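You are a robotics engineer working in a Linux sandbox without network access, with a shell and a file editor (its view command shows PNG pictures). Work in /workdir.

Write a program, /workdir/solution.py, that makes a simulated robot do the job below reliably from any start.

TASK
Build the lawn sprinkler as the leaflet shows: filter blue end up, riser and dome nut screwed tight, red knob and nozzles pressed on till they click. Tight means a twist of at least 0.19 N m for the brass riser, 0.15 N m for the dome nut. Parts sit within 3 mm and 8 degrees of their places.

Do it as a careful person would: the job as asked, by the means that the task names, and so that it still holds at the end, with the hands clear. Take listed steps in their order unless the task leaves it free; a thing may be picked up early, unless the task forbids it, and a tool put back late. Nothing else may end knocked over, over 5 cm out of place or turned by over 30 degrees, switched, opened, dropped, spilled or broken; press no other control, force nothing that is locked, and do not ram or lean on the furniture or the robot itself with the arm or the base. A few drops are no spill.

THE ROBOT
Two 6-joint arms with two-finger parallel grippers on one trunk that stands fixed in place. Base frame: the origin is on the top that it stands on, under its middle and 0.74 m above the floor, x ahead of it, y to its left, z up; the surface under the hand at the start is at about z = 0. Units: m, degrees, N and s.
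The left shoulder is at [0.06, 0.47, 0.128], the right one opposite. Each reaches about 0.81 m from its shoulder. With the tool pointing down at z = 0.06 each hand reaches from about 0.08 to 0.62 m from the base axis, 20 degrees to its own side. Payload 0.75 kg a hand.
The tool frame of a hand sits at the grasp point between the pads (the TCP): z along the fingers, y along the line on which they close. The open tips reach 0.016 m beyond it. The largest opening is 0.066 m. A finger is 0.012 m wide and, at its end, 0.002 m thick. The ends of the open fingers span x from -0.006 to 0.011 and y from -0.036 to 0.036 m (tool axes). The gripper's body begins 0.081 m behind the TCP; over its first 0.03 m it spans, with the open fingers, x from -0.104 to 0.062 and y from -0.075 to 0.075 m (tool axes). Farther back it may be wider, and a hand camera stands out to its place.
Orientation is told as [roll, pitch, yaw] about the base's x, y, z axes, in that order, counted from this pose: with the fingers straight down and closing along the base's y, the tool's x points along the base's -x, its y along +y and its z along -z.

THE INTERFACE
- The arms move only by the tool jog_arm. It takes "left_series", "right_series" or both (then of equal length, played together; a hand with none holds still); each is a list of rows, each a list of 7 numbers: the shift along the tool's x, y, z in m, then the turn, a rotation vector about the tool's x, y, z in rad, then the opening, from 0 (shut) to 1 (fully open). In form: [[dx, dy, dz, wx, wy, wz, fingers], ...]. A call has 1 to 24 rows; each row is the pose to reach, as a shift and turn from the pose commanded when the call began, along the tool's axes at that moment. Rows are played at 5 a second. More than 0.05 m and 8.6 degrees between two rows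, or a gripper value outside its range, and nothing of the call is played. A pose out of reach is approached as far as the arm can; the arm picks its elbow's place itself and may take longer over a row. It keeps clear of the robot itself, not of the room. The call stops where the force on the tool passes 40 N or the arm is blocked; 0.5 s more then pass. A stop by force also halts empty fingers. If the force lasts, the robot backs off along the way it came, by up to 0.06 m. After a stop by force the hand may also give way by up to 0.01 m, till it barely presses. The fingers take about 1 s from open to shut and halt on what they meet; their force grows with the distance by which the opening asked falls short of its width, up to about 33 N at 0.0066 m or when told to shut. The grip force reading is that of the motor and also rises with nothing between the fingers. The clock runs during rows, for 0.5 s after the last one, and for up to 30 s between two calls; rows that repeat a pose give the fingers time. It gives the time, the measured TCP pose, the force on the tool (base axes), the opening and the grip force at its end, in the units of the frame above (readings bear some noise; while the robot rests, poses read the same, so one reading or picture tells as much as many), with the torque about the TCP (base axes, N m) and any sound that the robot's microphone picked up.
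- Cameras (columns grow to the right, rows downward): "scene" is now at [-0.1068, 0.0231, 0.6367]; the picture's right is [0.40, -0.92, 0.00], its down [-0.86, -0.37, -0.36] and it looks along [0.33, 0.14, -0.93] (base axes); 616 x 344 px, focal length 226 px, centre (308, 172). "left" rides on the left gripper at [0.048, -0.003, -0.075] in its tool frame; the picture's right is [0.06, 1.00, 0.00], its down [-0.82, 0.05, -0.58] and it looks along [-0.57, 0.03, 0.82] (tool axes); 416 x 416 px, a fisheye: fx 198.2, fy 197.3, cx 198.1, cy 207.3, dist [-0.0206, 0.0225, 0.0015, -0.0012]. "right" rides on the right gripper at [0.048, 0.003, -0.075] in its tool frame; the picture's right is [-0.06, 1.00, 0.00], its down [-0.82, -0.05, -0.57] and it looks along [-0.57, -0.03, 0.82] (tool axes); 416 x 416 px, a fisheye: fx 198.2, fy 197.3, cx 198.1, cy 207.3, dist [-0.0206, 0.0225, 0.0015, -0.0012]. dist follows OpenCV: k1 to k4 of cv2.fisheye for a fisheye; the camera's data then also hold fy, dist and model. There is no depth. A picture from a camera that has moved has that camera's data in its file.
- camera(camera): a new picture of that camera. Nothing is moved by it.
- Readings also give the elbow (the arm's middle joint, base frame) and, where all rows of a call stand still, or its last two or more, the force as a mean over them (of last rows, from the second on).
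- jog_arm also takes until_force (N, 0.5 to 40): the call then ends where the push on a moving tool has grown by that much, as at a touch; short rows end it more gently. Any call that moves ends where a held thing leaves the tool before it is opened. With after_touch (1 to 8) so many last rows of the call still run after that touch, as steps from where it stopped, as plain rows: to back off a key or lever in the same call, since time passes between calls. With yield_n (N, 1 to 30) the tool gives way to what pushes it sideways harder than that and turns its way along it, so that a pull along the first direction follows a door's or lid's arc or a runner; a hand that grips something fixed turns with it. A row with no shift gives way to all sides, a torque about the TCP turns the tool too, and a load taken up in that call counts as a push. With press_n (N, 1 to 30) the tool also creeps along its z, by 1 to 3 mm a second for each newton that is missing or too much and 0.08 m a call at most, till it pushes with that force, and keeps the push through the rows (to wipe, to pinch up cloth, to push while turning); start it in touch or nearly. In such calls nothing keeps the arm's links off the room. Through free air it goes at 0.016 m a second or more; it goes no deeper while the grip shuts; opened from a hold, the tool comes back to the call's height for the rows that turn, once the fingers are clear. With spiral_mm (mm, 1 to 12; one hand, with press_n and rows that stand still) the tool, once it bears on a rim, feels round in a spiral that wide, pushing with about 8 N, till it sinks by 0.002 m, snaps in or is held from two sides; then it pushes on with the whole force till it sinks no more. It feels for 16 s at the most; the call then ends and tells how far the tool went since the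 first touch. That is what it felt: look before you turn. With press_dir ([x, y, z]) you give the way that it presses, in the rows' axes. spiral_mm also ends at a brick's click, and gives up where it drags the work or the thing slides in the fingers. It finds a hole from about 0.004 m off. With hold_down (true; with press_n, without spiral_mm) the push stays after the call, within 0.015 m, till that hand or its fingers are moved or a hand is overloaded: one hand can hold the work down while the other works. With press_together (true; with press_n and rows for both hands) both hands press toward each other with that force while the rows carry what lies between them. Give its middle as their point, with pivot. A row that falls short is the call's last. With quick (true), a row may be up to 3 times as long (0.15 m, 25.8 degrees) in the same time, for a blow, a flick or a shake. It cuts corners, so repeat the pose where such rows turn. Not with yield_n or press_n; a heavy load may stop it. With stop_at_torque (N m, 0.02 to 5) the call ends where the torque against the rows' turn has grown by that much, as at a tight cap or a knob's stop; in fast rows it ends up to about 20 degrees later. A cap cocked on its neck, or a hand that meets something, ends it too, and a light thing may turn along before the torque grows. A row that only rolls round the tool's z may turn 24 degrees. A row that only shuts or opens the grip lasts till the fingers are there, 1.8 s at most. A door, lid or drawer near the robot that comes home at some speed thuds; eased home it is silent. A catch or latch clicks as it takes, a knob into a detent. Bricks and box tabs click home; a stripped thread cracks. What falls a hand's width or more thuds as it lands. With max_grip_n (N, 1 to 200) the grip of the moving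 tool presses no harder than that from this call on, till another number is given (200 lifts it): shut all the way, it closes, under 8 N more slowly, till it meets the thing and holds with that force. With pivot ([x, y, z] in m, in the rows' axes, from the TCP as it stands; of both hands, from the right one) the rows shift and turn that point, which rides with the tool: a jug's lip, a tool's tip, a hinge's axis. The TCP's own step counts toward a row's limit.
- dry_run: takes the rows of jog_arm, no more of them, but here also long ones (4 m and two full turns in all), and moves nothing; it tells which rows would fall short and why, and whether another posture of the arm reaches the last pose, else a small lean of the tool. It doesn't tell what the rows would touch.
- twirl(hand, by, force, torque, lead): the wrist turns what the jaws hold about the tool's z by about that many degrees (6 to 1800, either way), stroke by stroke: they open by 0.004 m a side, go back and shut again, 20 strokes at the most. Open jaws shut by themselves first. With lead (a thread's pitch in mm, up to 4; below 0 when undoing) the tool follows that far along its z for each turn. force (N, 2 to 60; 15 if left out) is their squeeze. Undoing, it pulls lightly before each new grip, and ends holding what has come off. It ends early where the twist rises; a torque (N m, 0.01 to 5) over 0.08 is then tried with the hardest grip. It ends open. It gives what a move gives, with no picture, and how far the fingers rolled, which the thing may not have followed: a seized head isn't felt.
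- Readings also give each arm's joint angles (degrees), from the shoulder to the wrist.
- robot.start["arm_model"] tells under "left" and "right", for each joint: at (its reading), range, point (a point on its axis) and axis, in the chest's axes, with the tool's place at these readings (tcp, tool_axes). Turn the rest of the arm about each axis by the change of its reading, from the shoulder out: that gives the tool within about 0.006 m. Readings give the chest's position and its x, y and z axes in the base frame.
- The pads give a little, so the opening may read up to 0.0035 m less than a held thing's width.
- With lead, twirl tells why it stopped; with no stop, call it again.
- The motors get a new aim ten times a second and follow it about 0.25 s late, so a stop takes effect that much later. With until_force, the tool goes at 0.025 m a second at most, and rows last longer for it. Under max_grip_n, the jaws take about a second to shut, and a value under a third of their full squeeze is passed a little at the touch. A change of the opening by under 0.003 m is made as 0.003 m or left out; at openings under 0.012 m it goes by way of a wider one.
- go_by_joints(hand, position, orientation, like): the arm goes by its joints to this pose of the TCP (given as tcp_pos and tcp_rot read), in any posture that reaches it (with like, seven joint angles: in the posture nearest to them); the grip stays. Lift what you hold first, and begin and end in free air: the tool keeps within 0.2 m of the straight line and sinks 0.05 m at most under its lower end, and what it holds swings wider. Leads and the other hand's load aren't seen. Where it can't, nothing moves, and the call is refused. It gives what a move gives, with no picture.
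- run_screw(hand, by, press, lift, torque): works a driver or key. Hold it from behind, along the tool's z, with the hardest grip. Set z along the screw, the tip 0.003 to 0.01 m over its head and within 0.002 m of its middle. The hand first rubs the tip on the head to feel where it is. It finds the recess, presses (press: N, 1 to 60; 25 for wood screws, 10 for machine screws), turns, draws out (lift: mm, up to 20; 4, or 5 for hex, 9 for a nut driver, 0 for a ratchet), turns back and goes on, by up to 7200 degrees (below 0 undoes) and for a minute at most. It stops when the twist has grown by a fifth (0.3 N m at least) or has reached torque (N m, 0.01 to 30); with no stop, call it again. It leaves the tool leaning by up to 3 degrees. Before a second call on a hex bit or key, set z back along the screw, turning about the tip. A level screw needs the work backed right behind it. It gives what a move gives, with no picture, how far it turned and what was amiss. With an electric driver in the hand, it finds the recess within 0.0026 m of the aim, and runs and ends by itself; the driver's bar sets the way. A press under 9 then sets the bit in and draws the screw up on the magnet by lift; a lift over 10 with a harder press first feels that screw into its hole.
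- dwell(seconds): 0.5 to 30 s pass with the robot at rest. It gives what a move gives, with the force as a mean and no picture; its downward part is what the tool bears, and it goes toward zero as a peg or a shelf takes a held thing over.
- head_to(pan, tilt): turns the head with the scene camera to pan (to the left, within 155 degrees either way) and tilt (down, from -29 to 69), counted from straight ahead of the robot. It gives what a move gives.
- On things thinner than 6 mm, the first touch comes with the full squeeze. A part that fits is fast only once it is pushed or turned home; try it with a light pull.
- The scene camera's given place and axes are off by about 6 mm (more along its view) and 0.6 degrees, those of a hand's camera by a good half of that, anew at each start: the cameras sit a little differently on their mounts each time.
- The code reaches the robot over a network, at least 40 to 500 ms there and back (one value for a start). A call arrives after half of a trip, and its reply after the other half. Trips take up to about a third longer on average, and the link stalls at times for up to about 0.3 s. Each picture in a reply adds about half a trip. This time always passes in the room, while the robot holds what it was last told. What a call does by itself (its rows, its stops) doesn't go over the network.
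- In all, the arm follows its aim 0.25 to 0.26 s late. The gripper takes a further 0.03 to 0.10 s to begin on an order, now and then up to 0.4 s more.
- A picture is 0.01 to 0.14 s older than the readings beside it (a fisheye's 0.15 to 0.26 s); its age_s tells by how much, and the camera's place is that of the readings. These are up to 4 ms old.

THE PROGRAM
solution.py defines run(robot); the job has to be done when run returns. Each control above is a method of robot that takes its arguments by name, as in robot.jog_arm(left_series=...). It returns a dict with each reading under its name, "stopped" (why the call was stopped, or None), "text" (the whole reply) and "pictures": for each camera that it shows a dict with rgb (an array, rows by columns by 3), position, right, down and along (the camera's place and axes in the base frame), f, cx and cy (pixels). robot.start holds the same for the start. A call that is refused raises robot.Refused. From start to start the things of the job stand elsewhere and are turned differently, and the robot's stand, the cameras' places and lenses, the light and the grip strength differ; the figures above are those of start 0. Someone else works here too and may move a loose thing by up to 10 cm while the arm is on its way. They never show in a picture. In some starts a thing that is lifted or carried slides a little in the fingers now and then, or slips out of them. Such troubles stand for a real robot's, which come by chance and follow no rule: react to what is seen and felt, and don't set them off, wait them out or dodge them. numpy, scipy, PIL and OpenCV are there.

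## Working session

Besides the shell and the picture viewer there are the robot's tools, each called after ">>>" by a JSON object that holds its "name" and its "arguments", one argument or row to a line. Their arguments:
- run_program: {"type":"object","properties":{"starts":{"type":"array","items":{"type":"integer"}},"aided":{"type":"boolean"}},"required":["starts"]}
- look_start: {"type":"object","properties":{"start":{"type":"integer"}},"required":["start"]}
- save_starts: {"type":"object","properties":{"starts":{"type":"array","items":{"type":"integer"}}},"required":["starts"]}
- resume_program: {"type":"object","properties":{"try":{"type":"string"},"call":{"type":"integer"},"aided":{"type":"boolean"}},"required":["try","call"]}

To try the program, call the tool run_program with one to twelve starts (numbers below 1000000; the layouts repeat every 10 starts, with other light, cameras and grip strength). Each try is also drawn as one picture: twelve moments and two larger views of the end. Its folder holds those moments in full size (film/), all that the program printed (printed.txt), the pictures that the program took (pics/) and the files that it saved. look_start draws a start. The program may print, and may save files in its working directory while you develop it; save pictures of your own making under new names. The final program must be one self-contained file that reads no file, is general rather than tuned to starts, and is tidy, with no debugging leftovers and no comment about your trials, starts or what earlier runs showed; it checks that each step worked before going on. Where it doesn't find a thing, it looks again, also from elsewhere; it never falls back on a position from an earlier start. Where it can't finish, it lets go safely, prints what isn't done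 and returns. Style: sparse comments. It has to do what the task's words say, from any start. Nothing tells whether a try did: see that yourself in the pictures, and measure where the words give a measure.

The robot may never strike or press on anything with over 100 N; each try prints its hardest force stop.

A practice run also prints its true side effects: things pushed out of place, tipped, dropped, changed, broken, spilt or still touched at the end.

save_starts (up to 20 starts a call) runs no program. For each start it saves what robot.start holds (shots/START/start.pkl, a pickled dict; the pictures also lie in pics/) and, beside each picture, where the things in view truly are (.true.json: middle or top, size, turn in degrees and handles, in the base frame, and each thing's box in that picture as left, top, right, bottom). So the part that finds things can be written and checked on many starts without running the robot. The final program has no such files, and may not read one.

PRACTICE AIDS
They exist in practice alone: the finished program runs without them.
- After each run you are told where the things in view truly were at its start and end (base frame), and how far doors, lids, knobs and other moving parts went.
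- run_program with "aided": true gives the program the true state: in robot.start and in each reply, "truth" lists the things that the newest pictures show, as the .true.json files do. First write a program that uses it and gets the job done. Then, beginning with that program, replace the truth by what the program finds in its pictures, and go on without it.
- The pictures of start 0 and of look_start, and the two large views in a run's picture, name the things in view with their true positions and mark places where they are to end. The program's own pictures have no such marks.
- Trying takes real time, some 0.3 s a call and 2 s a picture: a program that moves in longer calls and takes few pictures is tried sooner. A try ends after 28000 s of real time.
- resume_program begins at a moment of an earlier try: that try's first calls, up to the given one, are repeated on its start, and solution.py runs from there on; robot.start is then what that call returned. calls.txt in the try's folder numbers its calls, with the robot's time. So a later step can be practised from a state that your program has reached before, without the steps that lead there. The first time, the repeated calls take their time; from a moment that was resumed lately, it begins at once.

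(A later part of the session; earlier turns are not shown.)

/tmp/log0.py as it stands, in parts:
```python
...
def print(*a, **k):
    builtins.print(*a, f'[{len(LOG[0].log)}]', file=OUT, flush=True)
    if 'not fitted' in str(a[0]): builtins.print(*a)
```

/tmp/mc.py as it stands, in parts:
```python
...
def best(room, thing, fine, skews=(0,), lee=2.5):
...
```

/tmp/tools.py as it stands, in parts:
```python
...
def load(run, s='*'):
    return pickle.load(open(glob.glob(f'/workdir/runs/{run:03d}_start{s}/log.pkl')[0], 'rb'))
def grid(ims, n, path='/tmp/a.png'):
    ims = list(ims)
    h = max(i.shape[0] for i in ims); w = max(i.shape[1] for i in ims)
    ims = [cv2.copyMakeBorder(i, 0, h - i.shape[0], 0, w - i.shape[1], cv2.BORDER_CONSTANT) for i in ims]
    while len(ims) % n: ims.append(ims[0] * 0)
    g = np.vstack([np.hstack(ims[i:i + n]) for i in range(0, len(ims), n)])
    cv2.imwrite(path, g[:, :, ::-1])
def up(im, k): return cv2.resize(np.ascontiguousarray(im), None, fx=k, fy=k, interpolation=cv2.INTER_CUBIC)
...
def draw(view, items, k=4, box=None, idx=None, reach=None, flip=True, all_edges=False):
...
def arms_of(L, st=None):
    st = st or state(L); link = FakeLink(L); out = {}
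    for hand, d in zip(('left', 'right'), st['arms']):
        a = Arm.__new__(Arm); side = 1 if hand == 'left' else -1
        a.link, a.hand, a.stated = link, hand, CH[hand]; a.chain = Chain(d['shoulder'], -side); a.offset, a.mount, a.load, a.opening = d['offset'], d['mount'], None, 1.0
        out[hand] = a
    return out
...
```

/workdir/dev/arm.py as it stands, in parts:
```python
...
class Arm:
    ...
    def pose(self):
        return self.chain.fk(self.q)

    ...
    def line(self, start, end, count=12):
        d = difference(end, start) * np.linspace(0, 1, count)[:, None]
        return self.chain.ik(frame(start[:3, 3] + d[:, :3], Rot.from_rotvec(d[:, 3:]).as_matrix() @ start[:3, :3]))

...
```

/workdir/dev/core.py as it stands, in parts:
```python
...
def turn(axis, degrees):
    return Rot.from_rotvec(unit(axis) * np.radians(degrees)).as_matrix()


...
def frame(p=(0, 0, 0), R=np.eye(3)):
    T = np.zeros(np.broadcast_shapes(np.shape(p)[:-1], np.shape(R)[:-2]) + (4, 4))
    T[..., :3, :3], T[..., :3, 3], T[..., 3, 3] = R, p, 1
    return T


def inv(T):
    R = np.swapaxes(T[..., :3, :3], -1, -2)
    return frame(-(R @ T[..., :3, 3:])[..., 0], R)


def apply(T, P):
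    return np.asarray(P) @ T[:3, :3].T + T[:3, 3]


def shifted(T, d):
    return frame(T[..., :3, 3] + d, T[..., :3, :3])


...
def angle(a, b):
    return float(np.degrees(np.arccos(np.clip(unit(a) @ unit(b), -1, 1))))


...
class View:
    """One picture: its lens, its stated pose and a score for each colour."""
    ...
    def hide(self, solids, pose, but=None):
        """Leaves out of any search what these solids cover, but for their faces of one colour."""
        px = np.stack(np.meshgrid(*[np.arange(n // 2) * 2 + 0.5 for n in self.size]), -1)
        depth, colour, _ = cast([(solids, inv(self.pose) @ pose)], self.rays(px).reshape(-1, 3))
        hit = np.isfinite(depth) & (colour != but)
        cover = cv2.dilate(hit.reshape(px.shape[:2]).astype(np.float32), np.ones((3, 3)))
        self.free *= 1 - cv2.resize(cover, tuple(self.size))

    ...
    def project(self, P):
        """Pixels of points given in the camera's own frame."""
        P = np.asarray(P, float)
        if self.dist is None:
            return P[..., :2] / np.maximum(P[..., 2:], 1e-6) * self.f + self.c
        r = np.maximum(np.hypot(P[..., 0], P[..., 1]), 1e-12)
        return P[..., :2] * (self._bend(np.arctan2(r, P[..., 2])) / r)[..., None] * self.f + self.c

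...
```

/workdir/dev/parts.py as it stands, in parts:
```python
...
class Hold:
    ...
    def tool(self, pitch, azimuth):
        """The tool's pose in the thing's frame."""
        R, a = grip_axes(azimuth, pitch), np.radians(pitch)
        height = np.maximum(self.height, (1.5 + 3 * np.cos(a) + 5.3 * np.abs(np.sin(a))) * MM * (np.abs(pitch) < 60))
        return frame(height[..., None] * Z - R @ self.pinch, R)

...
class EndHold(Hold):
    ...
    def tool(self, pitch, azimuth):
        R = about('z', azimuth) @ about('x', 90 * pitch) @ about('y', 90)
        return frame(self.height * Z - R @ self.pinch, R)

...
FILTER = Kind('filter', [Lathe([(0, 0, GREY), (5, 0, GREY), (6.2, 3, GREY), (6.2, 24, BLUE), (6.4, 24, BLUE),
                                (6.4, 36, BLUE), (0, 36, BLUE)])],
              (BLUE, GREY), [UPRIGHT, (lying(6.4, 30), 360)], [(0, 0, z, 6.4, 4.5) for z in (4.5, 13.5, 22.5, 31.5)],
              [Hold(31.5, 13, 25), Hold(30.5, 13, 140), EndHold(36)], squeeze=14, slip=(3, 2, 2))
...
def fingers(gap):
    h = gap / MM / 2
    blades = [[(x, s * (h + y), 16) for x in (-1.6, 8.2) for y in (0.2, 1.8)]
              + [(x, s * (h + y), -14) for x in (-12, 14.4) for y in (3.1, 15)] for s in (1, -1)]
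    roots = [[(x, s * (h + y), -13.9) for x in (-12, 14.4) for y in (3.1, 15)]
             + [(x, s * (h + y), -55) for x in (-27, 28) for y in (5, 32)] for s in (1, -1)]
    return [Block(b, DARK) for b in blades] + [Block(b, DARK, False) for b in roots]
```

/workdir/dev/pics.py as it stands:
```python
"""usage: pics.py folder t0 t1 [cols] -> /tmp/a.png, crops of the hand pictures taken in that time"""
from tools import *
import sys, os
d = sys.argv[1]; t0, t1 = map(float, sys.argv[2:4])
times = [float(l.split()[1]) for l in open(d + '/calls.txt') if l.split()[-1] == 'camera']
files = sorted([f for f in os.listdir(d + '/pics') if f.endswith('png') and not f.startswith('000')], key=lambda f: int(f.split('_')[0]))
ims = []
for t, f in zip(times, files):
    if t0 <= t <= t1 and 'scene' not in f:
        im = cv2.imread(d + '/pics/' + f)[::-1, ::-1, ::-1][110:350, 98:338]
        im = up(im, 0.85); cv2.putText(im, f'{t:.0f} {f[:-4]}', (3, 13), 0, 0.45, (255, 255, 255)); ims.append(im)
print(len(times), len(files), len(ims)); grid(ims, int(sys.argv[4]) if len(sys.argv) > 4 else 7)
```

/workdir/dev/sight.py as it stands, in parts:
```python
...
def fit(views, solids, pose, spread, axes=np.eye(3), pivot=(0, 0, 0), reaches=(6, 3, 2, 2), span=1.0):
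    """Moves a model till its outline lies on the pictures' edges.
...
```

View /workdir/runs/064_start189/film.png

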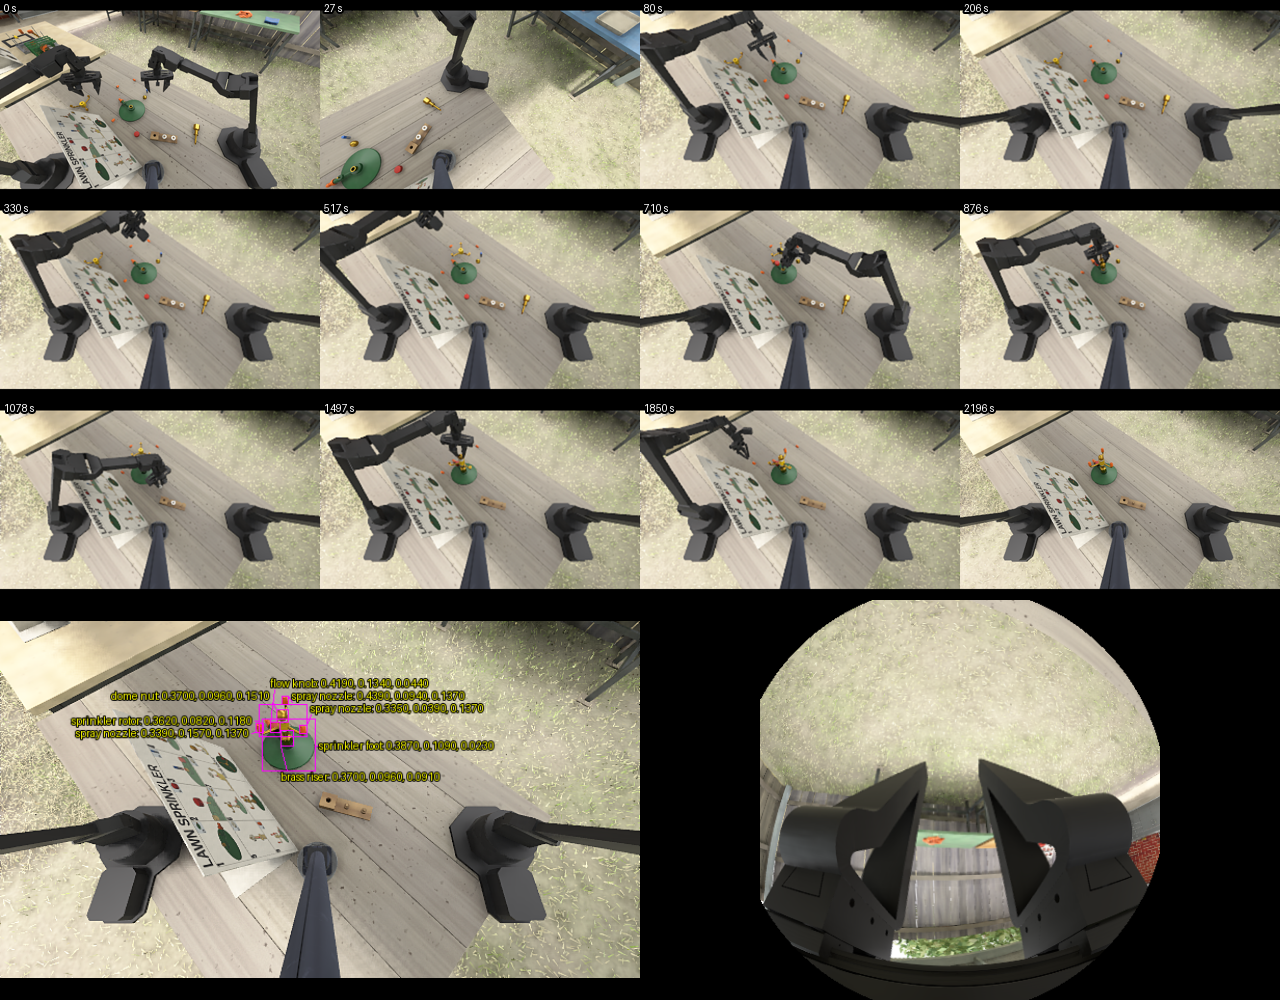

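>>> {"name": "run_program", "arguments": {
  "starts": [193,194,195,196,197,198,199,200,201,202,203,205]
}}

```text
start 193: the program ran to its end; ended at 2070 s after 1197 calls; force stops 0; side effects: none; picture: runs/065_start193/film.png
truly, at the start (base frame, m): sprinkler foot middle [0.492, 0.08, 0.023], turned 46.0 degrees; water filter middle [0.457, -0.297, 0.018], turned -145.0 degrees; nylon bush middle [0.564, -0.182, 0.018], turned 109.0 degrees; nylon bush middle [0.548, -0.135, 0.018], turned 109.0 degrees; sprinkler rotor middle [0.097, 0.114, 0.016], turned 140.0 degrees; brass riser middle [0.374, -0.136, 0.013], turned -65.0 degrees; spray nozzle middle [0.291, 0.295, 0.008], turned -30.0 degrees; spray nozzle middle [0.075, 0.234, 0.008], turned -43.0 degrees; spray nozzle middle [0.313, 0.107, 0.008], turned -23.0 degrees; dome nut middle [0.526, -0.283, 0.012], turned 86.0 degrees; flow knob middle [0.406, -0.237, 0.008], turned 100.0 degrees; leaflet middle [0.257, -0.371, 0.133], turned 130.0 degrees; parts board middle [0.547, -0.133, 0.01], turned 109.0 degrees
truly, at the end (base frame, m): sprinkler foot middle [0.46, 0.106, 0.023], turned 43.0 degrees; nylon bush middle [0.445, 0.091, 0.134], turned -171.0 degrees; sprinkler rotor middle [0.461, 0.084, 0.118], turned -112.0 degrees; brass riser middle [0.445, 0.091, 0.091], turned -120.0 degrees; spray nozzle middle [0.392, 0.049, 0.137], turned 111.0 degrees; spray nozzle middle [0.435, 0.158, 0.137], turned -145.0 degrees; spray nozzle middle [0.508, 0.065, 0.137], turned 136.0 degrees; dome nut middle [0.445, 0.091, 0.151], turned 82.0 degrees; flow knob middle [0.49, 0.134, 0.044], turned -123.0 degrees; leaflet middle [0.257, -0.371, 0.133], turned 130.0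 degrees
the red knob is in place
the filter is in place
the riser is in place
the bush is in place
the rotor is in place
the bush is in place
the dome nut is in place
the nozzle is in place
the nozzle is in place
the nozzle is in place
the sprinkler is built

start 194: the program ran to its end; ended at 1914 s after 1149 calls; force stops 0; side effects: none; picture: runs/065_start194/film.png
truly, at the start (base frame, m): sprinkler foot middle [0.418, 0.098, 0.023], turned 34.0 degrees; water filter middle [0.279, 0.137, 0.007], turned -26.0 degrees; nylon bush middle [0.22, -0.199, 0.018], turned 35.0 degrees; nylon bush middle [0.261, -0.17, 0.018], turned 35.0 degrees; sprinkler rotor middle [0.5, 0.338, 0.016], turned 36.0 degrees; brass riser middle [0.278, -0.008, 0.013], turned -57.0 degrees; spray nozzle middle [0.43, -0.111, 0.008], turned 7.0 degrees; spray nozzle middle [0.658, 0.294, 0.008], turned -145.0 degrees; dome nut middle [0.176, -0.021, 0.012], turned 37.0 degrees; flow knob middle [0.191, 0.107, 0.008], turned -102.0 degrees; parts board middle [0.263, -0.169, 0.01], turned 35.0 degrees
truly, at the end (base frame, m): sprinkler foot middle [0.415, 0.097, 0.023], turned 32.0 degrees; nylon bush middle [0.398, 0.085, 0.134], turned 95.0 degrees; sprinkler rotor middle [0.415, 0.085, 0.118], turned -90.0 degrees; brass riser middle [0.397, 0.086, 0.091], turned 120.0 degrees; spray nozzle middle [0.363, 0.027, 0.137], turned 81.0 degrees; spray nozzle middle [0.466, 0.085, 0.137], turned 8.0 degrees; spray nozzle middle [0.364, 0.145, 0.137], turned 107.0 degrees; dome nut middle [0.397, 0.086, 0.151], turned 32.0 degrees; flow knob middle [0.45, 0.119, 0.044], turned -43.0 degrees
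the red knob is in place
the filter is in place
the riser is in place
the bush is in place
the rotor is in place
the bush is in place
the dome nut is in place
the nozzle is in place
the nozzle is not where it was
the nozzle is in place
the nozzle is in place
the sprinkler is built

start 195: the program ran to its end; ended at 1883 s after 1151 calls; force stops 0; side effects: none; picture: runs/065_start195/film.png
truly, at the start (base frame, m): sprinkler foot middle [0.318, 0.022, 0.023], turned -44.0 degrees; water filter middle [0.299, -0.126, 0.018], turned -99.0 degrees; nylon bush middle [0.531, -0.18, 0.018], turned 127.0 degrees; nylon bush middle [0.501, -0.139, 0.018], turned 127.0 degrees; sprinkler rotor middle [0.133, 0.171, 0.016], turned -128.0 degrees; brass riser middle [0.518, -0.263, 0.013], turned -54.0 degrees; spray nozzle middle [0.16, 0.34, 0.008], turned 23.0 degrees; spray nozzle middle [0.075, 0.01, 0.008], turned -69.0 degrees; spray nozzle middle [0.099, 0.345, 0.008], turned 23.0 degrees; dome nut middle [0.598, -0.139, 0.012], turned 161.0 degrees; flow knob middle [0.397, -0.219, 0.008], turned -31.0 degrees; leaflet middle [0.183, -0.297, 0.133], turned 150.0 degrees
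truly, at the end (base frame, m): sprinkler foot middle [0.376, 0.019, 0.023], turned -44.0 degrees; nylon bush middle [0.36, 0.033, 0.134], turned 86.0 degrees; sprinkler rotor middle [0.377, 0.032, 0.118], turned -95.0 degrees; brass riser middle [0.361, 0.033, 0.091], turned 123.0 degrees; spray nozzle middle [0.331, 0.095, 0.137], turned 33.0 degrees; spray nozzle middle [0.428, 0.027, 0.137], turned 76.0 degrees; spray nozzle middle [0.321, -0.022, 0.137], turned 138.0 degrees; dome nut middle [0.361, 0.033, 0.151], turned -24.0 degrees; flow knob middle [0.405, -0.009, 0.044], turned -102.0 degrees
the red knob is in place
the filter is in place
the riser is in place
the bush is in place
the rotor is in place
the bush is in place
the dome nut is in place
the nozzle is in place
the nozzle is in place
the nozzle is in place
the sprinkler is built

start 196: the program ran to its end; ended at 1750 s after 1067 calls; force stops 0; side effects: none; picture: runs/065_start196/film.png
truly, at the start (base frame, m): sprinkler foot middle [0.191, 0.141, 0.023], turned -138.0 degrees; water filter middle [0.287, 0.236, 0.018], turned 124.0 degrees; nylon bush middle [0.398, 0.469, 0.018], turned -112.0 degrees; nylon bush middle [0.38, 0.423, 0.018], turned -112.0 degrees; sprinkler rotor middle [0.028, -0.174, 0.016], turned 146.0 degrees; brass riser middle [0.141, 0.334, 0.013], turned -4.0 degrees; spray nozzle middle [0.037, 0.165, 0.008], turned -126.0 degrees; spray nozzle middle [-0.019, 0.211, 0.008], turned 99.0 degrees; spray nozzle middle [0.093, -0.022, 0.008], turned -139.0 degrees; dome nut middle [0.191, 0.42, 0.012], turned -55.0 degrees; flow knob middle [0.442, 0.353, 0.008], turned 166.0 degrees; parts board middle [0.379, 0.421, 0.01], turned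 -112.0 degrees
truly, at the end (base frame, m): sprinkler foot middle [0.191, 0.141, 0.023], turned -138.0 degrees; nylon bush middle [0.207, 0.155, 0.134], turned -94.0 degrees; sprinkler rotor middle [0.19, 0.152, 0.118], turned 99.0 degrees; brass riser middle [0.207, 0.155, 0.091], turned 179.0 degrees; spray nozzle middle [0.25, 0.103, 0.137], turned 21.0 degrees; spray nozzle middle [0.231, 0.219, 0.137], turned -9.0 degrees; spray nozzle middle [0.14, 0.144, 0.137], turned 86.0 degrees; dome nut middle [0.207, 0.155, 0.151], turned -26.0 degrees; flow knob middle [0.16, 0.114, 0.044], turned -155.0 degrees
the red knob is in place
the filter is in place
the riser is in place
the bush is in place
the rotor is in place
the bush is in place
the dome nut is in place
the nozzle is in place
the nozzle is in place
the nozzle is in place
the sprinkler is built

start 197: the program ran to its end; ended at 1900 s after 1117 calls; force stops 0; side effects: none; picture: runs/065_start197/film.png
truly, at the start (base frame, m): sprinkler foot middle [0.302, -0.095, 0.023], turned 24.0 degrees; water filter middle [0.163, -0.352, 0.018], turned 169.0 degrees; nylon bush middle [0.219, -0.385, 0.018], turned 84.0 degrees; nylon bush middle [0.225, -0.335, 0.018], turned 84.0 degrees; sprinkler rotor middle [0.068, 0.188, 0.016], turned 74.0 degrees; brass riser middle [0.076, -0.098, 0.013], turned 77.0 degrees; spray nozzle middle [0.219, 0.138, 0.008], turned -140.0 degrees; spray nozzle middle [0.127, 0.073, 0.008], turned 66.0 degrees; spray nozzle middle [0.203, 0.298, 0.008], turned 24.0 degrees; dome nut middle [0.252, -0.472, 0.012], turned 35.0 degrees; flow knob middle [0.299, -0.384, 0.008], turned 164.0 degrees; parts board middle [0.225, -0.333, 0.01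], turned 84.0 degrees
truly, at the end (base frame, m): sprinkler foot middle [0.3, -0.094, 0.023], turned 26.0 degrees; sprinkler rotor middle [0.271, -0.118, 0.118], turned 147.0 degrees; brass riser middle [0.281, -0.104, 0.091], turned 127.0 degrees; spray nozzle middle [0.243, -0.161, 0.137], turned -19.0 degrees; spray nozzle middle [0.348, -0.107, 0.137], turned -129.0 degrees; spray nozzle middle [0.249, -0.043, 0.137], turned 62.0 degrees; dome nut middle [0.281, -0.104, 0.151], turned -172.0 degrees; flow knob middle [0.337, -0.077, 0.044], turned 165.0 degrees
the red knob is in place
the filter is in place
the riser is in place
the bush is in place
the rotor is in place
the bush is in place
the dome nut is in place
the nozzle is in place
the nozzle is in place
the nozzle is in place
the sprinkler is built

start 198: the program ran to its end; ended at 2130 s after 1211 calls; force stops 0; side effects: none; picture: runs/065_start198/film.png
truly, at the start (base frame, m): sprinkler foot middle [0.291, 0.113, 0.023], turned -103.0 degrees; water filter middle [0.038, -0.141, 0.018], turned -26.0 degrees; nylon bush middle [0.108, -0.168, 0.018], turned 92.0 degrees; nylon bush middle [0.107, -0.118, 0.018], turned 92.0 degrees; sprinkler rotor middle [0.009, 0.271, 0.016], turned 147.0 degrees; brass riser middle [0.287, -0.371, 0.013], turned -149.0 degrees; spray nozzle middle [0.215, 0.282, 0.008], turned 121.0 degrees; spray nozzle middle [0.06, 0.124, 0.008], turned -175.0 degrees; spray nozzle middle [0.321, 0.274, 0.008], turned 87.0 degrees; dome nut middle [0.193, -0.333, 0.012], turned 75.0 degrees; flow knob middle [-0.008, -0.297, 0.008], turned 178.0 degrees; parts board middle [0.107, -0.116, 0.01], turned 92.0 degrees
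truly, at the end (base frame, m): sprinkler foot middle [0.291, 0.114, 0.023], turned -102.0 degrees; nylon bush middle [0.295, 0.135, 0.134], turned 118.0 degrees; sprinkler rotor middle [0.294, 0.118, 0.118], turned 176.0 degrees; brass riser middle [0.295, 0.134, 0.091], turned 118.0 degrees; spray nozzle middle [0.239, 0.173, 0.137], turned 71.0 degrees; spray nozzle middle [0.29, 0.067, 0.137], turned -22.0 degrees; spray nozzle middle [0.357, 0.164, 0.137], turned -12.0 degrees; dome nut middle [0.295, 0.134, 0.151], turned 36.0 degrees; flow knob middle [0.282, 0.074, 0.044], turned 149.0 degrees
the red knob is in place
the filter is in place
the riser is in place
the bush is in place
the rotor is in place
the bush is in place
the dome nut is in place
the nozzle is in place
the nozzle is in place
the nozzle is in place
the sprinkler is built

start 199: the program ran to its end; ended at 2260 s after 1377 calls; force stops 0; side effects: none; picture: runs/065_start199/film.png
truly, at the start (base frame, m): sprinkler foot middle [0.392, 0.111, 0.023], turned 42.0 degrees; water filter middle [0.517, -0.015, 0.018], turned -118.0 degrees; nylon bush middle [0.146, -0.129, 0.018], turned 73.0 degrees; nylon bush middle [0.161, -0.081, 0.018], turned 73.0 degrees; sprinkler rotor middle [0.479, 0.415, 0.016], turned -113.0 degrees; brass riser middle [0.149, -0.26, 0.013], turned 157.0 degrees; spray nozzle middle [0.609, 0.204, 0.008], turned 141.0 degrees; spray nozzle middle [0.315, 0.211, 0.008], turned 143.0 degrees; spray nozzle middle [0.663, 0.076, 0.008], turned 43.0 degrees; dome nut middle [0.47, 0.007, 0.012], turned -120.0 degrees; flow knob middle [0.203, 0.071, 0.008], turned 150.0 degrees; parts board middle [0.161, -0.079, 0.01], turned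 73.0 degrees; leaflet middle [0.142, 0.254, 0.133], turned 38.0 degrees
truly, at the end (base frame, m): sprinkler foot middle [0.39, 0.111, 0.023], turned 42.0 degrees; nylon bush middle [0.375, 0.098, 0.134], turned 55.0 degrees; sprinkler rotor middle [0.368, 0.082, 0.118], turned 156.0 degrees; brass riser middle [0.375, 0.097, 0.091], turned -118.0 degrees; spray nozzle middle [0.335, 0.153, 0.137], turned 103.0 degrees; spray nozzle middle [0.443, 0.105, 0.137], turned 128.0 degrees; spray nozzle middle [0.348, 0.036, 0.137], turned 17.0 degrees; dome nut middle [0.375, 0.097, 0.151], turned -116.0 degrees; flow knob middle [0.421, 0.138, 0.044], turned -179.0 degrees
the red knob is in place
the filter is in place
the riser is in place
the bush is in place
the rotor is in place
the bush is in place
the dome nut is in place
the nozzle is in place
the nozzle is in place
the nozzle is in place
the sprinkler is built

start 200: the program ran to its end; ended at 1826 s after 1114 calls; force stops 0; side effects: none; picture: runs/065_start200/film.png
truly, at the start (base frame, m): sprinkler foot middle [0.157, 0.073, 0.023], turned -90.0 degrees; water filter middle [0.09, -0.241, 0.018], turned -89.0 degrees; nylon bush middle [0.354, -0.164, 0.018], turned 108.0 degrees; nylon bush middle [0.339, -0.117, 0.018], turned 108.0 degrees; sprinkler rotor middle [0.313, 0.336, 0.016], turned -76.0 degrees; brass riser middle [0.03, -0.11, 0.013], turned -17.0 degrees; spray nozzle middle [0.278, 0.195, 0.008], turned -6.0 degrees; spray nozzle middle [0.196, 0.524, 0.008], turned 153.0 degrees; spray nozzle middle [0.201, 0.211, 0.008], turned 16.0 degrees; dome nut middle [0.346, 0.085, 0.012], turned -105.0 degrees; flow knob middle [0.216, -0.259, 0.008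], turned -132.0 degrees; parts board middle [0.338, -0.115, 0.01], turned 108.0 degrees
truly, at the end (base frame, m): sprinkler foot middle [0.199, 0.071, 0.023], turned -87.0 degrees; nylon bush middle [0.197, 0.093, 0.134], turned 82.0 degrees; sprinkler rotor middle [0.205, 0.108, 0.118], turned -28.0 degrees; brass riser middle [0.197, 0.092, 0.091], turned 123.0 degrees; spray nozzle middle [0.229, 0.153, 0.137], turned -41.0 degrees; spray nozzle middle [0.129, 0.091, 0.137], turned 113.0 degrees; spray nozzle middle [0.233, 0.036, 0.137], turned 28.0 degrees; dome nut middle [0.197, 0.092, 0.151], turned 31.0 degrees; flow knob middle [0.201, 0.031, 0.044], turned -172.0 degrees
the red knob is in place
the filter is in place
the riser is in place
the bush is in place
the rotor is not where it was
the rotor is in place
the bush is in place
the dome nut is in place
the nozzle is in place
the nozzle is in place
the nozzle is in place
the sprinkler is built

start 201: the simulator could not run this start; take another

start 202: the program ran to its end; ended at 4476 s after 1812 calls; force stops 0; side effects: sp filter on the floor; picture: runs/065_start202/film.png
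truly, at the start (base frame, m): sprinkler foot middle [0.296, 0.021, 0.023], turned 43.0 degrees; water filter middle [0.681, -0.211, 0.018], turned -162.0 degrees; nylon bush middle [0.628, -0.181, 0.018], turned 96.0 degrees; sprinkler rotor middle [0.11, 0.235, 0.016], turned -124.0 degrees; brass riser middle [0.376, -0.125, 0.013], turned -168.0 degrees; spray nozzle middle [0.486, 0.055, 0.008], turned -156.0 degrees; spray nozzle middle [0.387, 0.159, 0.008], turned -126.0 degrees; spray nozzle middle [0.138, 0.115, 0.008], turned 35.0 degrees; dome nut middle [0.52, -0.396, 0.012], turned -43.0 degrees; flow knob middle [0.461, -0.276, 0.008], turned 24.0 degrees; parts board middle [0.622, -0.13, 0.01], turned 96.0 degrees; leaflet middle [0.176, -0.263, 0.133], turned 144.0 degrees
truly, at the end (base frame, m): sprinkler foot middle [0.296, 0.022, 0.023], turned 43.0 degrees; water filter middle [0.424, 0.294, -0.733], turned 146.0 degrees; nylon bush middle [0.628, -0.181, 0.018], turned 96.0 degrees; nylon bush middle [0.623, -0.132, 0.018], turned 96.0 degrees; sprinkler rotor middle [0.11, 0.235, 0.016], turned -124.0 degrees; brass riser middle [0.376, -0.125, 0.013], turned -168.0 degrees; spray nozzle middle [0.138, 0.115, 0.008], turned 35.0 degrees; dome nut middle [0.52, -0.396, 0.012], turned -43.0 degrees; flow knob middle [0.326, 0.05, 0.044], turned 23.0 degrees
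the red knob is in place
the filter is not home
the filter was not found
the filter was not found
the filter was not found
the filter was not found
the filter was not found
the filter was not found
the filter was not found
the filter was not found
the filter was not found
the filter was not found
the filter was not found
the filter could not be fitted
not fitted: filter, riser, bush, rotor, bush, dome nut, nozzle, nozzle, nozzle

start 203: the simulator could not run this start; take another

start 205: the program ran to its end; ended at 1901 s after 1125 calls; force stops 0; side effects: none; picture: runs/065_start205/film.png
truly, at the start (base frame, m): sprinkler foot middle [0.318, 0.022, 0.023], turned -44.0 degrees; water filter middle [0.299, -0.126, 0.018], turned -99.0 degrees; nylon bush middle [0.531, -0.18, 0.018], turned 127.0 degrees; nylon bush middle [0.501, -0.139, 0.018], turned 127.0 degrees; sprinkler rotor middle [0.133, 0.171, 0.016], turned -128.0 degrees; brass riser middle [0.518, -0.263, 0.013], turned -54.0 degrees; spray nozzle middle [0.16, 0.34, 0.008], turned 23.0 degrees; spray nozzle middle [0.075, 0.01, 0.008], turned -69.0 degrees; spray nozzle middle [0.099, 0.345, 0.008], turned 23.0 degrees; dome nut middle [0.598, -0.139, 0.012], turned 161.0 degrees; flow knob middle [0.397, -0.219, 0.008], turned -31.0 degrees; leaflet middle [0.183, -0.297, 0.133], turned 150.0 degrees
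truly, at the end (base frame, m): sprinkler foot middle [0.317, 0.023, 0.023], turned -44.0 degrees; nylon bush middle [0.302, 0.038, 0.134], turned 165.0 degrees; sprinkler rotor middle [0.317, 0.031, 0.118], turned -115.0 degrees; brass riser middle [0.302, 0.038, 0.091], turned -118.0 degrees; spray nozzle middle [0.246, -0.001, 0.137], turned -26.0 degrees; spray nozzle middle [0.296, 0.106, 0.137], turned -81.0 degrees; spray nozzle middle [0.363, 0.009, 0.137], turned 101.0 degrees; dome nut middle [0.302, 0.038, 0.151], turned 164.0 degrees; flow knob middle [0.347, -0.005, 0.044], turned -71.0 degrees
the red knob is in place
the filter is in place
the riser is in place
the bush is in place
the rotor is in place
the bush is in place
the dome nut is in place
the nozzle is in place
the nozzle is in place
the nozzle is in place
the sprinkler is built
```

```bash
cd /workdir/dev; export PYTHONPATH=$PYTHONPATH:.; awk '$2>330 && $2<760 {printf "%s:%s%s ", $1, int($2), ($4=="camera"?"C":($4=="jog_arm"?"":$4))}' ../runs/065_start202/calls.txt | cut -c1-1500; cat pics.py | tail -8
```

```text
135:337 136:338C 137:340 138:340C 139:347 140:347C 141:350 142:350C 143:352 144:353 145:354 146:355 147:356 148:357 149:358 150:361 151:364 152:364C 153:367 154:368 155:369 156:370 157:371 158:372 159:373 160:374 161:376 162:377 163:378 164:379 165:380 166:381 167:382 168:383 169:384 170:385 171:386 172:388 173:389 174:390 175:391 176:392 177:393 178:394 179:396 180:397 181:399 182:400 183:402 184:404 185:412 186:413C 187:415 188:415C 189:417 190:418 191:419 192:420 193:421 194:422 195:424 196:427 197:431 198:432C 199:434 200:435 201:436 202:437 203:438 204:439 205:440 206:441 207:442 208:443 209:444 210:446 211:447 212:450 213:455 214:458 215:458C 216:460 217:460C 218:462 219:463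 220:464 221:465 222:466 223:468 224:470 225:472 226:475 227:476C 228:478 229:479 230:480 231:481 232:482 233:483 234:484 235:485 236:486 237:488 238:489 239:490 240:492 241:493 242:496 243:497 244:499 245:500 246:501 247:502 248:503 249:504 250:506 251:507 252:508 253:509 254:511 255:512 256:513 257:515 258:516 259:517 260:518 261:520 262:521 263:522 264:524 265:525 266:526 267:535 268:536go_by_joints 269:538 270:540 271:542 272:542C 273:544 274:545 275:546 276:547 277:548 278:549 279:550 280:551 281:552 282:554 283:555 284:556 285:557 286:558 287:559 288:560 289:561 290:562 291:563 292:564 293:576 294:577go_by_joints 295:578 296:580 297:582 298:587 299:592 300:592C 301:595 302:597 303:598C 304:602 305:602C 306:605 307:605C 308:607 309:608C 310:613 311:615head_to 312:615C 313:618head_to 314:618C 315
times = [float(l.split()[1]) for l in open(d + '/calls.txt') if l.split()[-1] == 'camera']
files = sorted([f for f in os.listdir(d + '/pics') if f.endswith('png') and not f.startswith('000')], key=lambda f: int(f.split('_')[0]))
ims = []
for t, f in zip(times, files):
    if t0 <= t <= t1 and 'scene' not in f:
        im = cv2.imread(d + '/pics/' + f)[::-1, ::-1, ::-1][110:350, 98:338]
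        im = up(im, 0.85); cv2.putText(im, f'{t:.0f} {f[:-4]}', (3, 13), 0, 0.45, (255, 255, 255)); ims.append(im)
print(len(times), len(files), len(ims)); grid(ims, int(sys.argv[4]) if len(sys.argv) > 4 else 7)
```

```bash
cd /workdir/dev; export PYTHONPATH=$PYTHONPATH:.; python3 pics.py ../runs/065_start202 410 610 6; sed -n '/def follow/,/def glide/p' arm.py; grep -n "go_by_joints" -B22 -A12 arm.py | sed -n 1,60p
```

```text
642 642 12
    def follow(self, path, pace=0.04):
        """Follows a densely sampled path, by at most `pace` a row, easing in and out."""
        T = self.chain.fk(path)
        d = difference(T[1:], T[:-1])
        effort = np.maximum.reduce([np.linalg.norm(d[:, :3], axis=1) / pace, np.linalg.norm(d[:, 3:], axis=1) / 0.12,
                                    np.abs(np.diff(path, axis=0)).max(1) / 10])
        run = np.r_[0, np.cumsum(effort + 1e-9)]
        steps = np.cumsum(np.r_[0.6, np.ones(int(run[-1])), 0.4]) if run[-1] > 0.6 else np.ones(1)
        self.drive(np.column_stack([np.interp(steps / steps[-1] * run[-1], run, v) for v in path.T]))

    def line(self, start, end, count=12):
        d = difference(end, start) * np.linspace(0, 1, count)[:, None]
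        return self.chain.ik(frame(start[:3, 3] + d[:, :3], Rot.from_rotvec(d[:, 3:]).as_matrix() @ start[:3, :3]))

    def glide(self, pose, pace=0.012):
83-    def force(self):
84-        return np.array(self.link.reading[self.hand + '_wrist_force'])
85-
86-    @property
87-    def torque(self):
88-        """What the last joint exerts, clockwise as seen from behind the hand."""
89-        return -float(np.dot(self.link.reading[self.hand + '_moment'], read_pose(self.link.reading, self.hand)[:3, 2]))
90-
91-    def lag(self, q):
92-        """How far each joint trails its aim for its weight, and how far either way for its friction."""
93-        points, axes, T = self.stated.joints(q)
94-        elbow, wrist, tip = ((np.cross(p - points, -Z) * axes).sum(1) for p in (points[2], points[4], T[:3, 3]))
95-        sag = [0, -1.1 * elbow[1] - 1.3 * wrist[1] - 0.7 * tip[1], 0.05 - 1.9 * wrist[2] - 0.3 * tip[2],
96-               -2.7 * tip[3], -1.8 * tip[4], 0]
97-        drag = [0.22, 0.15 + 1.15 * abs(wrist[1]), 0.18 + 0.9 * abs(wrist[2]), 0.15, 0.1 + 1.1 * abs(tip[4]), 0.3]
98-        return np.array(sag), np.array(drag)
99-
100-    def sync(self):
101-        """Makes the commanded pose known, at the start and after a stop."""
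102-        self.slack = np.zeros(6)
103-        self.aim = self.read + self.lag(self.read)[0]
104-        T = self.stated.fk(self.aim)
105:        self.link.call('go_by_joints', hand=self.hand, position=T[:3, 3].tolist(),
106-                       orientation=Rot.from_matrix(T[:3, :3] @ DOWN).as_euler('xyz', degrees=True).tolist(),
107-                       like=np.insert(self.aim, 2, 0).tolist())
108-
109-    def rows(self, aims):
110-        D = inv(self.stated.fk(self.aim)) @ self.stated.fk(aims)
111-        rows = np.column_stack([D[:, :3, 3], rotvec(D[:, :3, :3]), np.full(len(D), self.opening)])
112-        return {self.hand + '_series': rows.tolist()}
113-
114-    def play(self, aims, **options):
115-        for k in range(0, len(aims), 24):
116-            part = np.array(aims[k:k + 24])
117-            reply = self.link.call('jog_arm', **self.rows(part), **options)
```

View /tmp/a.png

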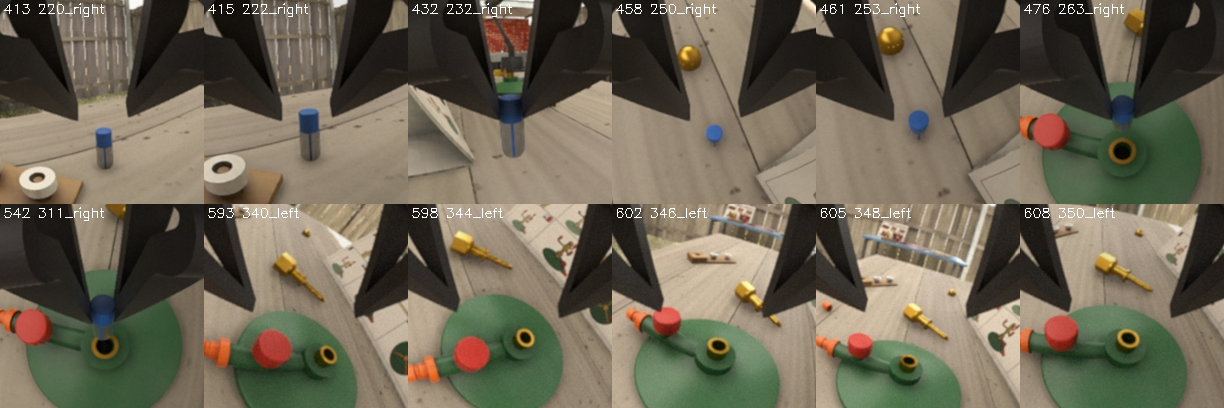

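```bash
cd /workdir/dev; export PYTHONPATH=$PYTHONPATH:.; python3 - <<'E'
from tools import *
ims = []
for f in ('065_start202/pics/263_right', '065_start202/pics/311_right'):
    im = cv2.imread(f'/workdir/runs/{f}.png')[::-1, ::-1, ::-1][180:320, 168:268]
    ims.append(up(im, 3.2))
    d = json.load(open(f'/workdir/runs/{f}.json')); print({k: np.round(d[k], 4).tolist() for k in ('position', 'along', 'right')})
grid(ims, 2)
E
ls ../runs/065_start202 ../runs/065_start202/film; sed -n '/    def close_in/,/    def roll/p' arm.py
```

```text
{'position': [0.2651, 0.0204, 0.1797], 'along': [0.4377, -0.2995, -0.8478], 'right': [0.5486, 0.836, -0.012]}
{'position': [0.2784, 0.0113, 0.1815], 'along': [0.3155, -0.2055, -0.9264], 'right': [0.5476, 0.8367, 0.001]}
../runs/065_start202:
calls.txt
film
film.png
pics
printed.txt
solution.py

../runs/065_start202/film:
00_0s.png
01_259s.png
02_691s.png
03_1300s.png
04_1831s.png
05_2364s.png
06_2712s.png
07_3070s.png
08_3418s.png
09_3770s.png
10_4143s.png
11_4476s.png
    def close_in(self, pose, tip, way=-Z, patience=3 * MM):
        """Creeps along `way` till the point `tip` of the tool is where `pose` has it, or till it is held up.

        Returns the distance that is left."""
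        def miss():
            return apply(pose, tip) - apply(self.pose, tip)

        strain, whole, idle = 0.0, miss() @ way, self.force
        while miss() @ way > 0.4 * MM and strain < (patience if np.linalg.norm(self.force - idle) < 16 else MM):
            before = miss()
            left = before @ way
            stride = min(left + 0.2 * MM, np.clip(min(left / 4, (whole - left) / 3), 1.2 * MM, 3 * MM))
            self.nudge((0.6 if strain < MM else 0.2) * (before - left * way) + stride * way)
            short = stride - (left - miss() @ way)
            strain = strain + min(short, stride) if short > stride / 2 else max(0.0, 0.7 * strain + short)
            self.link.robot.note(tag='creep', miss=miss(), strain=strain)
        return miss() @ way

    def push(self, force):
        self.drive([self.q], -force * Z, 3)

    def roll(self, degrees, pace, rest=0, **options):
```

View /tmp/a.png

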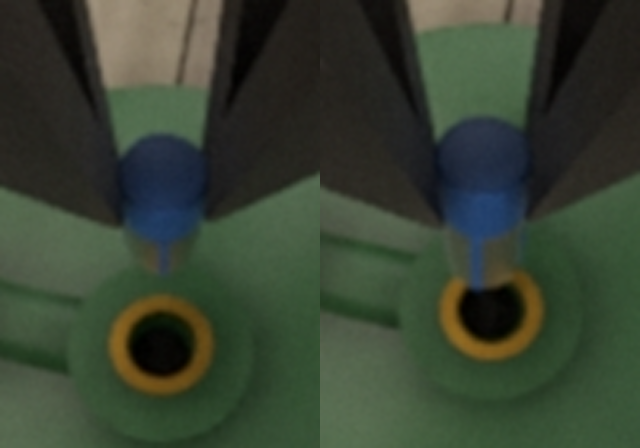

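```bash
cd /workdir/dev; export PYTHONPATH=$PYTHONPATH:.; sed -n '/    def feel/,/^$/p' arm.py; cat inhset.py | head -20; sed -n '/^class View/,/def project/p' core.py | head -24; grep -n "def picture" -A8 arm.py; python3 - <<'E'
from tools import *
import collections
rows = []
for d in sorted(glob.glob('/workdir/runs/05[1-6]_start*') + glob.glob('/workdir/runs/06[0-3]_start*')):
    try: L = pickle.load(open(d + '/log.pkl', 'rb'))
    except Exception: continue
    for n, kw, r in L:
        if n == 'note' and kw.get('tag') == 'inhand' and kw['kind'] == 'filter' and abs(kw['height'] - 0.0315) < 1e-4:
            a, b = kw['was'], kw['near']; tilt = lambda g: np.degrees(np.arctan2(g[0, 2], -g[2, 2]))
            rows.append(f"{d[-3:]}:{tilt(b) - tilt(a):.0f},{kw['quality'][0]:.2f}")
print(*rows)
E
```

```text
    def feel(self, force):
        """Bears down on a rim and feels round for the hole."""
        down = self.stated.jacobian(self.read)[:3] @ np.linalg.solve(self.chain.jacobian(self.q), np.r_[-Z, 0, 0, 0])
        self.link.call('jog_arm', **self.rows([self.aim] * 3), press_n=force, spiral_mm=3,
                       press_dir=(unit(down) @ self.stated.fk(self.aim)[:3, :3]).tolist())
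        self.sync()

"""saves the in-hand pictures of aided runs as a small corpus"""
from tools import *
R = pickle.load(open('/tmp/inh.pkl', 'rb')); out = []; last = None
for k in R:
    if k['dir'] != last: L = pickle.load(open(k['dir'] + '/log.pkl', 'rb')); arms = arms_of(L); last = k['dir']
    j = k['j']; a = arms[L[j][1]['camera']]
    rd = next(r for n, kw, r in L[j::-1] if n not in ('note', 'camera'))
    out.append(dict(k, pic=L[j][2]['pictures'][a.hand], mount=a.mount, gap=rd[a.hand + '_finger_gap']))
pickle.dump(out, open('inhand.pkl', 'wb'))
class View:
    """One picture: its lens, its stated pose and a score for each colour."""

    def __init__(self, pic):
        self.pose = frame(pic['position'], Rot.from_matrix(np.column_stack(
            [pic['right'], pic['down'], pic['along']])).as_matrix())
        self.f = np.array([pic['f'], pic.get('fy', pic['f'])], float)
        self.c = np.array([pic['cx'], pic['cy']], float) - 0.5
        self.dist = np.array(pic['dist'], float) if pic.get('model') == 'fisheye' else None
        self.rgb = np.asarray(pic['rgb'], np.float32)
        self.size = np.array(self.rgb.shape[1::-1])
        self.colour = self._scores(1.0)
        self.free = np.ones(self.rgb.shape[:2], np.float32)
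        self.clutter = []

    def hide(self, solids, pose, but=None):
        """Leaves out of any search what these solids cover, but for their faces of one colour."""
        px = np.stack(np.meshgrid(*[np.arange(n // 2) * 2 + 0.5 for n in self.size]), -1)
        depth, colour, _ = cast([(solids, inv(self.pose) @ pose)], self.rays(px).reshape(-1, 3))
        hit = np.isfinite(depth) & (colour != but)
        cover = cv2.dilate(hit.reshape(px.shape[:2]).astype(np.float32), np.ones((3, 3)))
        self.free *= 1 - cv2.resize(cover, tuple(self.size))

    def shaded(self):
36:    def picture(self, camera):
37-        return View(self.robot.camera(camera=camera)['pictures'][camera])
38-
39-
40-class Arm:
41-    """Postures and poses are the true ones, but for `read`, `goal` and `aim`, which are the motors'."""
42-
43-    def __init__(self, link, hand):
44-        side = 1 if hand == 'left' else -1Traceback (most recent call last):
  File "<stdin>", line 8, in <module>
KeyError: 'height'
```

```bash
cd /workdir/dev; export PYTHONPATH=$PYTHONPATH:.; cat > w6.py <<'E'
from tools import *
import collections
out = []; rows = []
for d in sorted(glob.glob('/workdir/runs/04[2-9]_start*') + glob.glob('/workdir/runs/05[0-6]_start*') + glob.glob('/workdir/runs/06[0-3]_start*')):
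    try: L = pickle.load(open(d + '/log.pkl', 'rb')); arms = arms_of(L)
    except Exception: continue
    for j, (n, kw, r) in enumerate(L):
        if n == 'note' and kw.get('tag') == 'inhand' and kw['kind'] == 'filter' and -kw['was'][2, 2] > 0.88:
            i = max(k for k in range(j) if L[k][0] == 'camera'); a = arms[L[i][1]['camera']]
            rd = next(r for n, kw_, r in L[i::-1] if n not in ('note', 'camera'))
            T = L[i][2].get('truth'); T = [] if not T else T if isinstance(T, list) else T['things']
            t = next((t for t in T if 'filter' in t['name']), None)
            st = [s for s in L[:j] if s[0] == 'note' and s[1].get('tag') == 'state'][-1][1]
            if t is None or t['centre'][2] < 0.06: continue
            out.append(dict(dir=d, pic=L[i][2]['pictures'][a.hand], mount=a.mount, gap=rd[a.hand + '_finger_gap'], was=kw['was'], near=kw['near'], wide=kw['wide'], tool=kw['tool'], truth=t, foot=st['things'][0]['pose']))
pickle.dump(out, open('filt.pkl', 'wb')); print(len(out))
tilt = lambda T: angle(T[:3, 2], Z)
print(*[f"{o['dir'][-3:]}:{tilt(o['tool'] @ o['was']):.0f}/{tilt(o['tool'] @ o['near']):.0f}/{o['truth']['tilt']}" for o in out])
E
timeout 550 python3 w6.py
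```

```text
68
t25:0/1/1 t31:0/0/1 t32:0/3/0 t33:0/1/1 t34:0/0/0 t37:0/1/0 t39:1/0/1 t46:0/2/0 t40:0/1/0 t41:0/0/1 t42:0/4/0 t43:0/1/1 t45:0/0/0 t47:0/1/0 t48:0/1/1 t49:1/1/0 t49:0/0/0 t49:0/0/2 t50:0/1/0 t53:0/2/1 t56:0/3/0 t57:0/1/0 t58:0/0/0 t59:0/1/0 t60:0/0/0 t61:0/0/0 t61:0/0/2 t61:1/0/1 t62:0/2/0 t64:0/2/0 t59:0/0/1 t65:0/1/0 t66:0/5/0 t66:0/3/1 t67:0/1/1 t68:0/1/0 t69:0/0/1 t70:0/0/0 t66:0/3/0 t76:0/1/0 104:0/2/1 101:0/0/0 130:0/2/1 132:0/1/1 133:0/1/0 134:0/2/0 134:0/1/9 134:0/2/11 134:0/3/10 135:0/1/1 136:0/1/0 137:0/2/1 138:0/2/1 139:0/0/0 120:0/0/0 124:0/0/0 132:0/1/1 133:0/2/0 135:0/1/0 138:0/1/0 165:0/1/1 166:0/2/0 175:0/0/0 179:0/1/1 179:0/0/1 170:0/2/1 175:0/0/0 179:1/1/1
```

```bash
cd /workdir/dev; export PYTHONPATH=$PYTHONPATH:.; cat > w7.py <<'E'
from tools import *
C = pickle.load(open('filt.pkl', 'rb'))
def pic(f):
    d = json.load(open(f'/workdir/runs/{f}.json')); d['rgb'] = cv2.imread(f'/workdir/runs/{f}.png')[:, :, ::-1]; return d
R = np.array([[-0.06, 1, 0], [-0.82, -0.05, -0.57], [-0.57, -0.03, 0.82]]).T
mount = frame([0.048, 0.003, -0.075], Rot.from_matrix(R).as_matrix())
items = [dict(pic=pic(f'065_start202/pics/{n}_right'), mount=mount, gap=0.0115, was=inv(FILTER.final.tool(0.0, 0.0)), dir=str(n)) for n in (263, 311)]
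items += [o for o in C if o['dir'][-3:] == '134'][:2] + [o for o in C if o['dir'][-3:] in ('t66', 't42')][:2]
ims = []
for o in items:
    v = View(o['pic']); v.pose = o['mount']; v.clutter = [(fingers(o['gap']), inv(o['mount']))]; v.hide(fingers(o['gap']), np.eye(4))
    pivot = 0.0315 * Z; point = apply(o['was'], pivot); line = []; best = None
    for s in (-20, -10, 0, 10, 20):
        f = fit([v], FILTER.solids, frame(point, turn(Y, s)) @ shifted(o['was'], -point), (3, 1, 2, 1, 3, 3), pivot=pivot, reaches=(6, 4, 3, 2, 2))
        line.append(f"{np.degrees(np.arctan2(f.pose[0, 2], -f.pose[2, 2])):.0f}:{f.quality:.2f}")
        if best is None or f.quality > best.quality: best = f
    print(o['dir'][-3:], f"{np.degrees(np.arctan2(o['was'][0, 2], -o['was'][2, 2])):.0f}", *line)
    c = v.project(apply(inv(v.pose), point)[None])[0].astype(int)
    ims.append(draw(v, [(FILTER.solids, inv(v.pose) @ o['was'])] + v.clutter, 5, (c[0] - 22, c[1] - 50, c[0] + 22, c[1] + 30), [0]))
grid(ims, 6)
E
python3 w7.py
```

```text
263 0 8:0.92 5:0.95 1:0.92 -8:0.95 -17:0.96
311 0 3:0.88 -0:0.90 -4:0.91 -11:0.87 -18:0.84
134 0 9:0.91 8:0.90 6:0.91 3:0.89 -19:0.83
134 8 28:0.50 8:0.82 7:0.82 2:0.80 -5:0.76
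t42 5 25:0.72 10:0.94 8:0.93 6:0.93 -10:0.94
t66 5 25:0.83 10:0.91 8:0.95 6:0.97 -12:0.95
```

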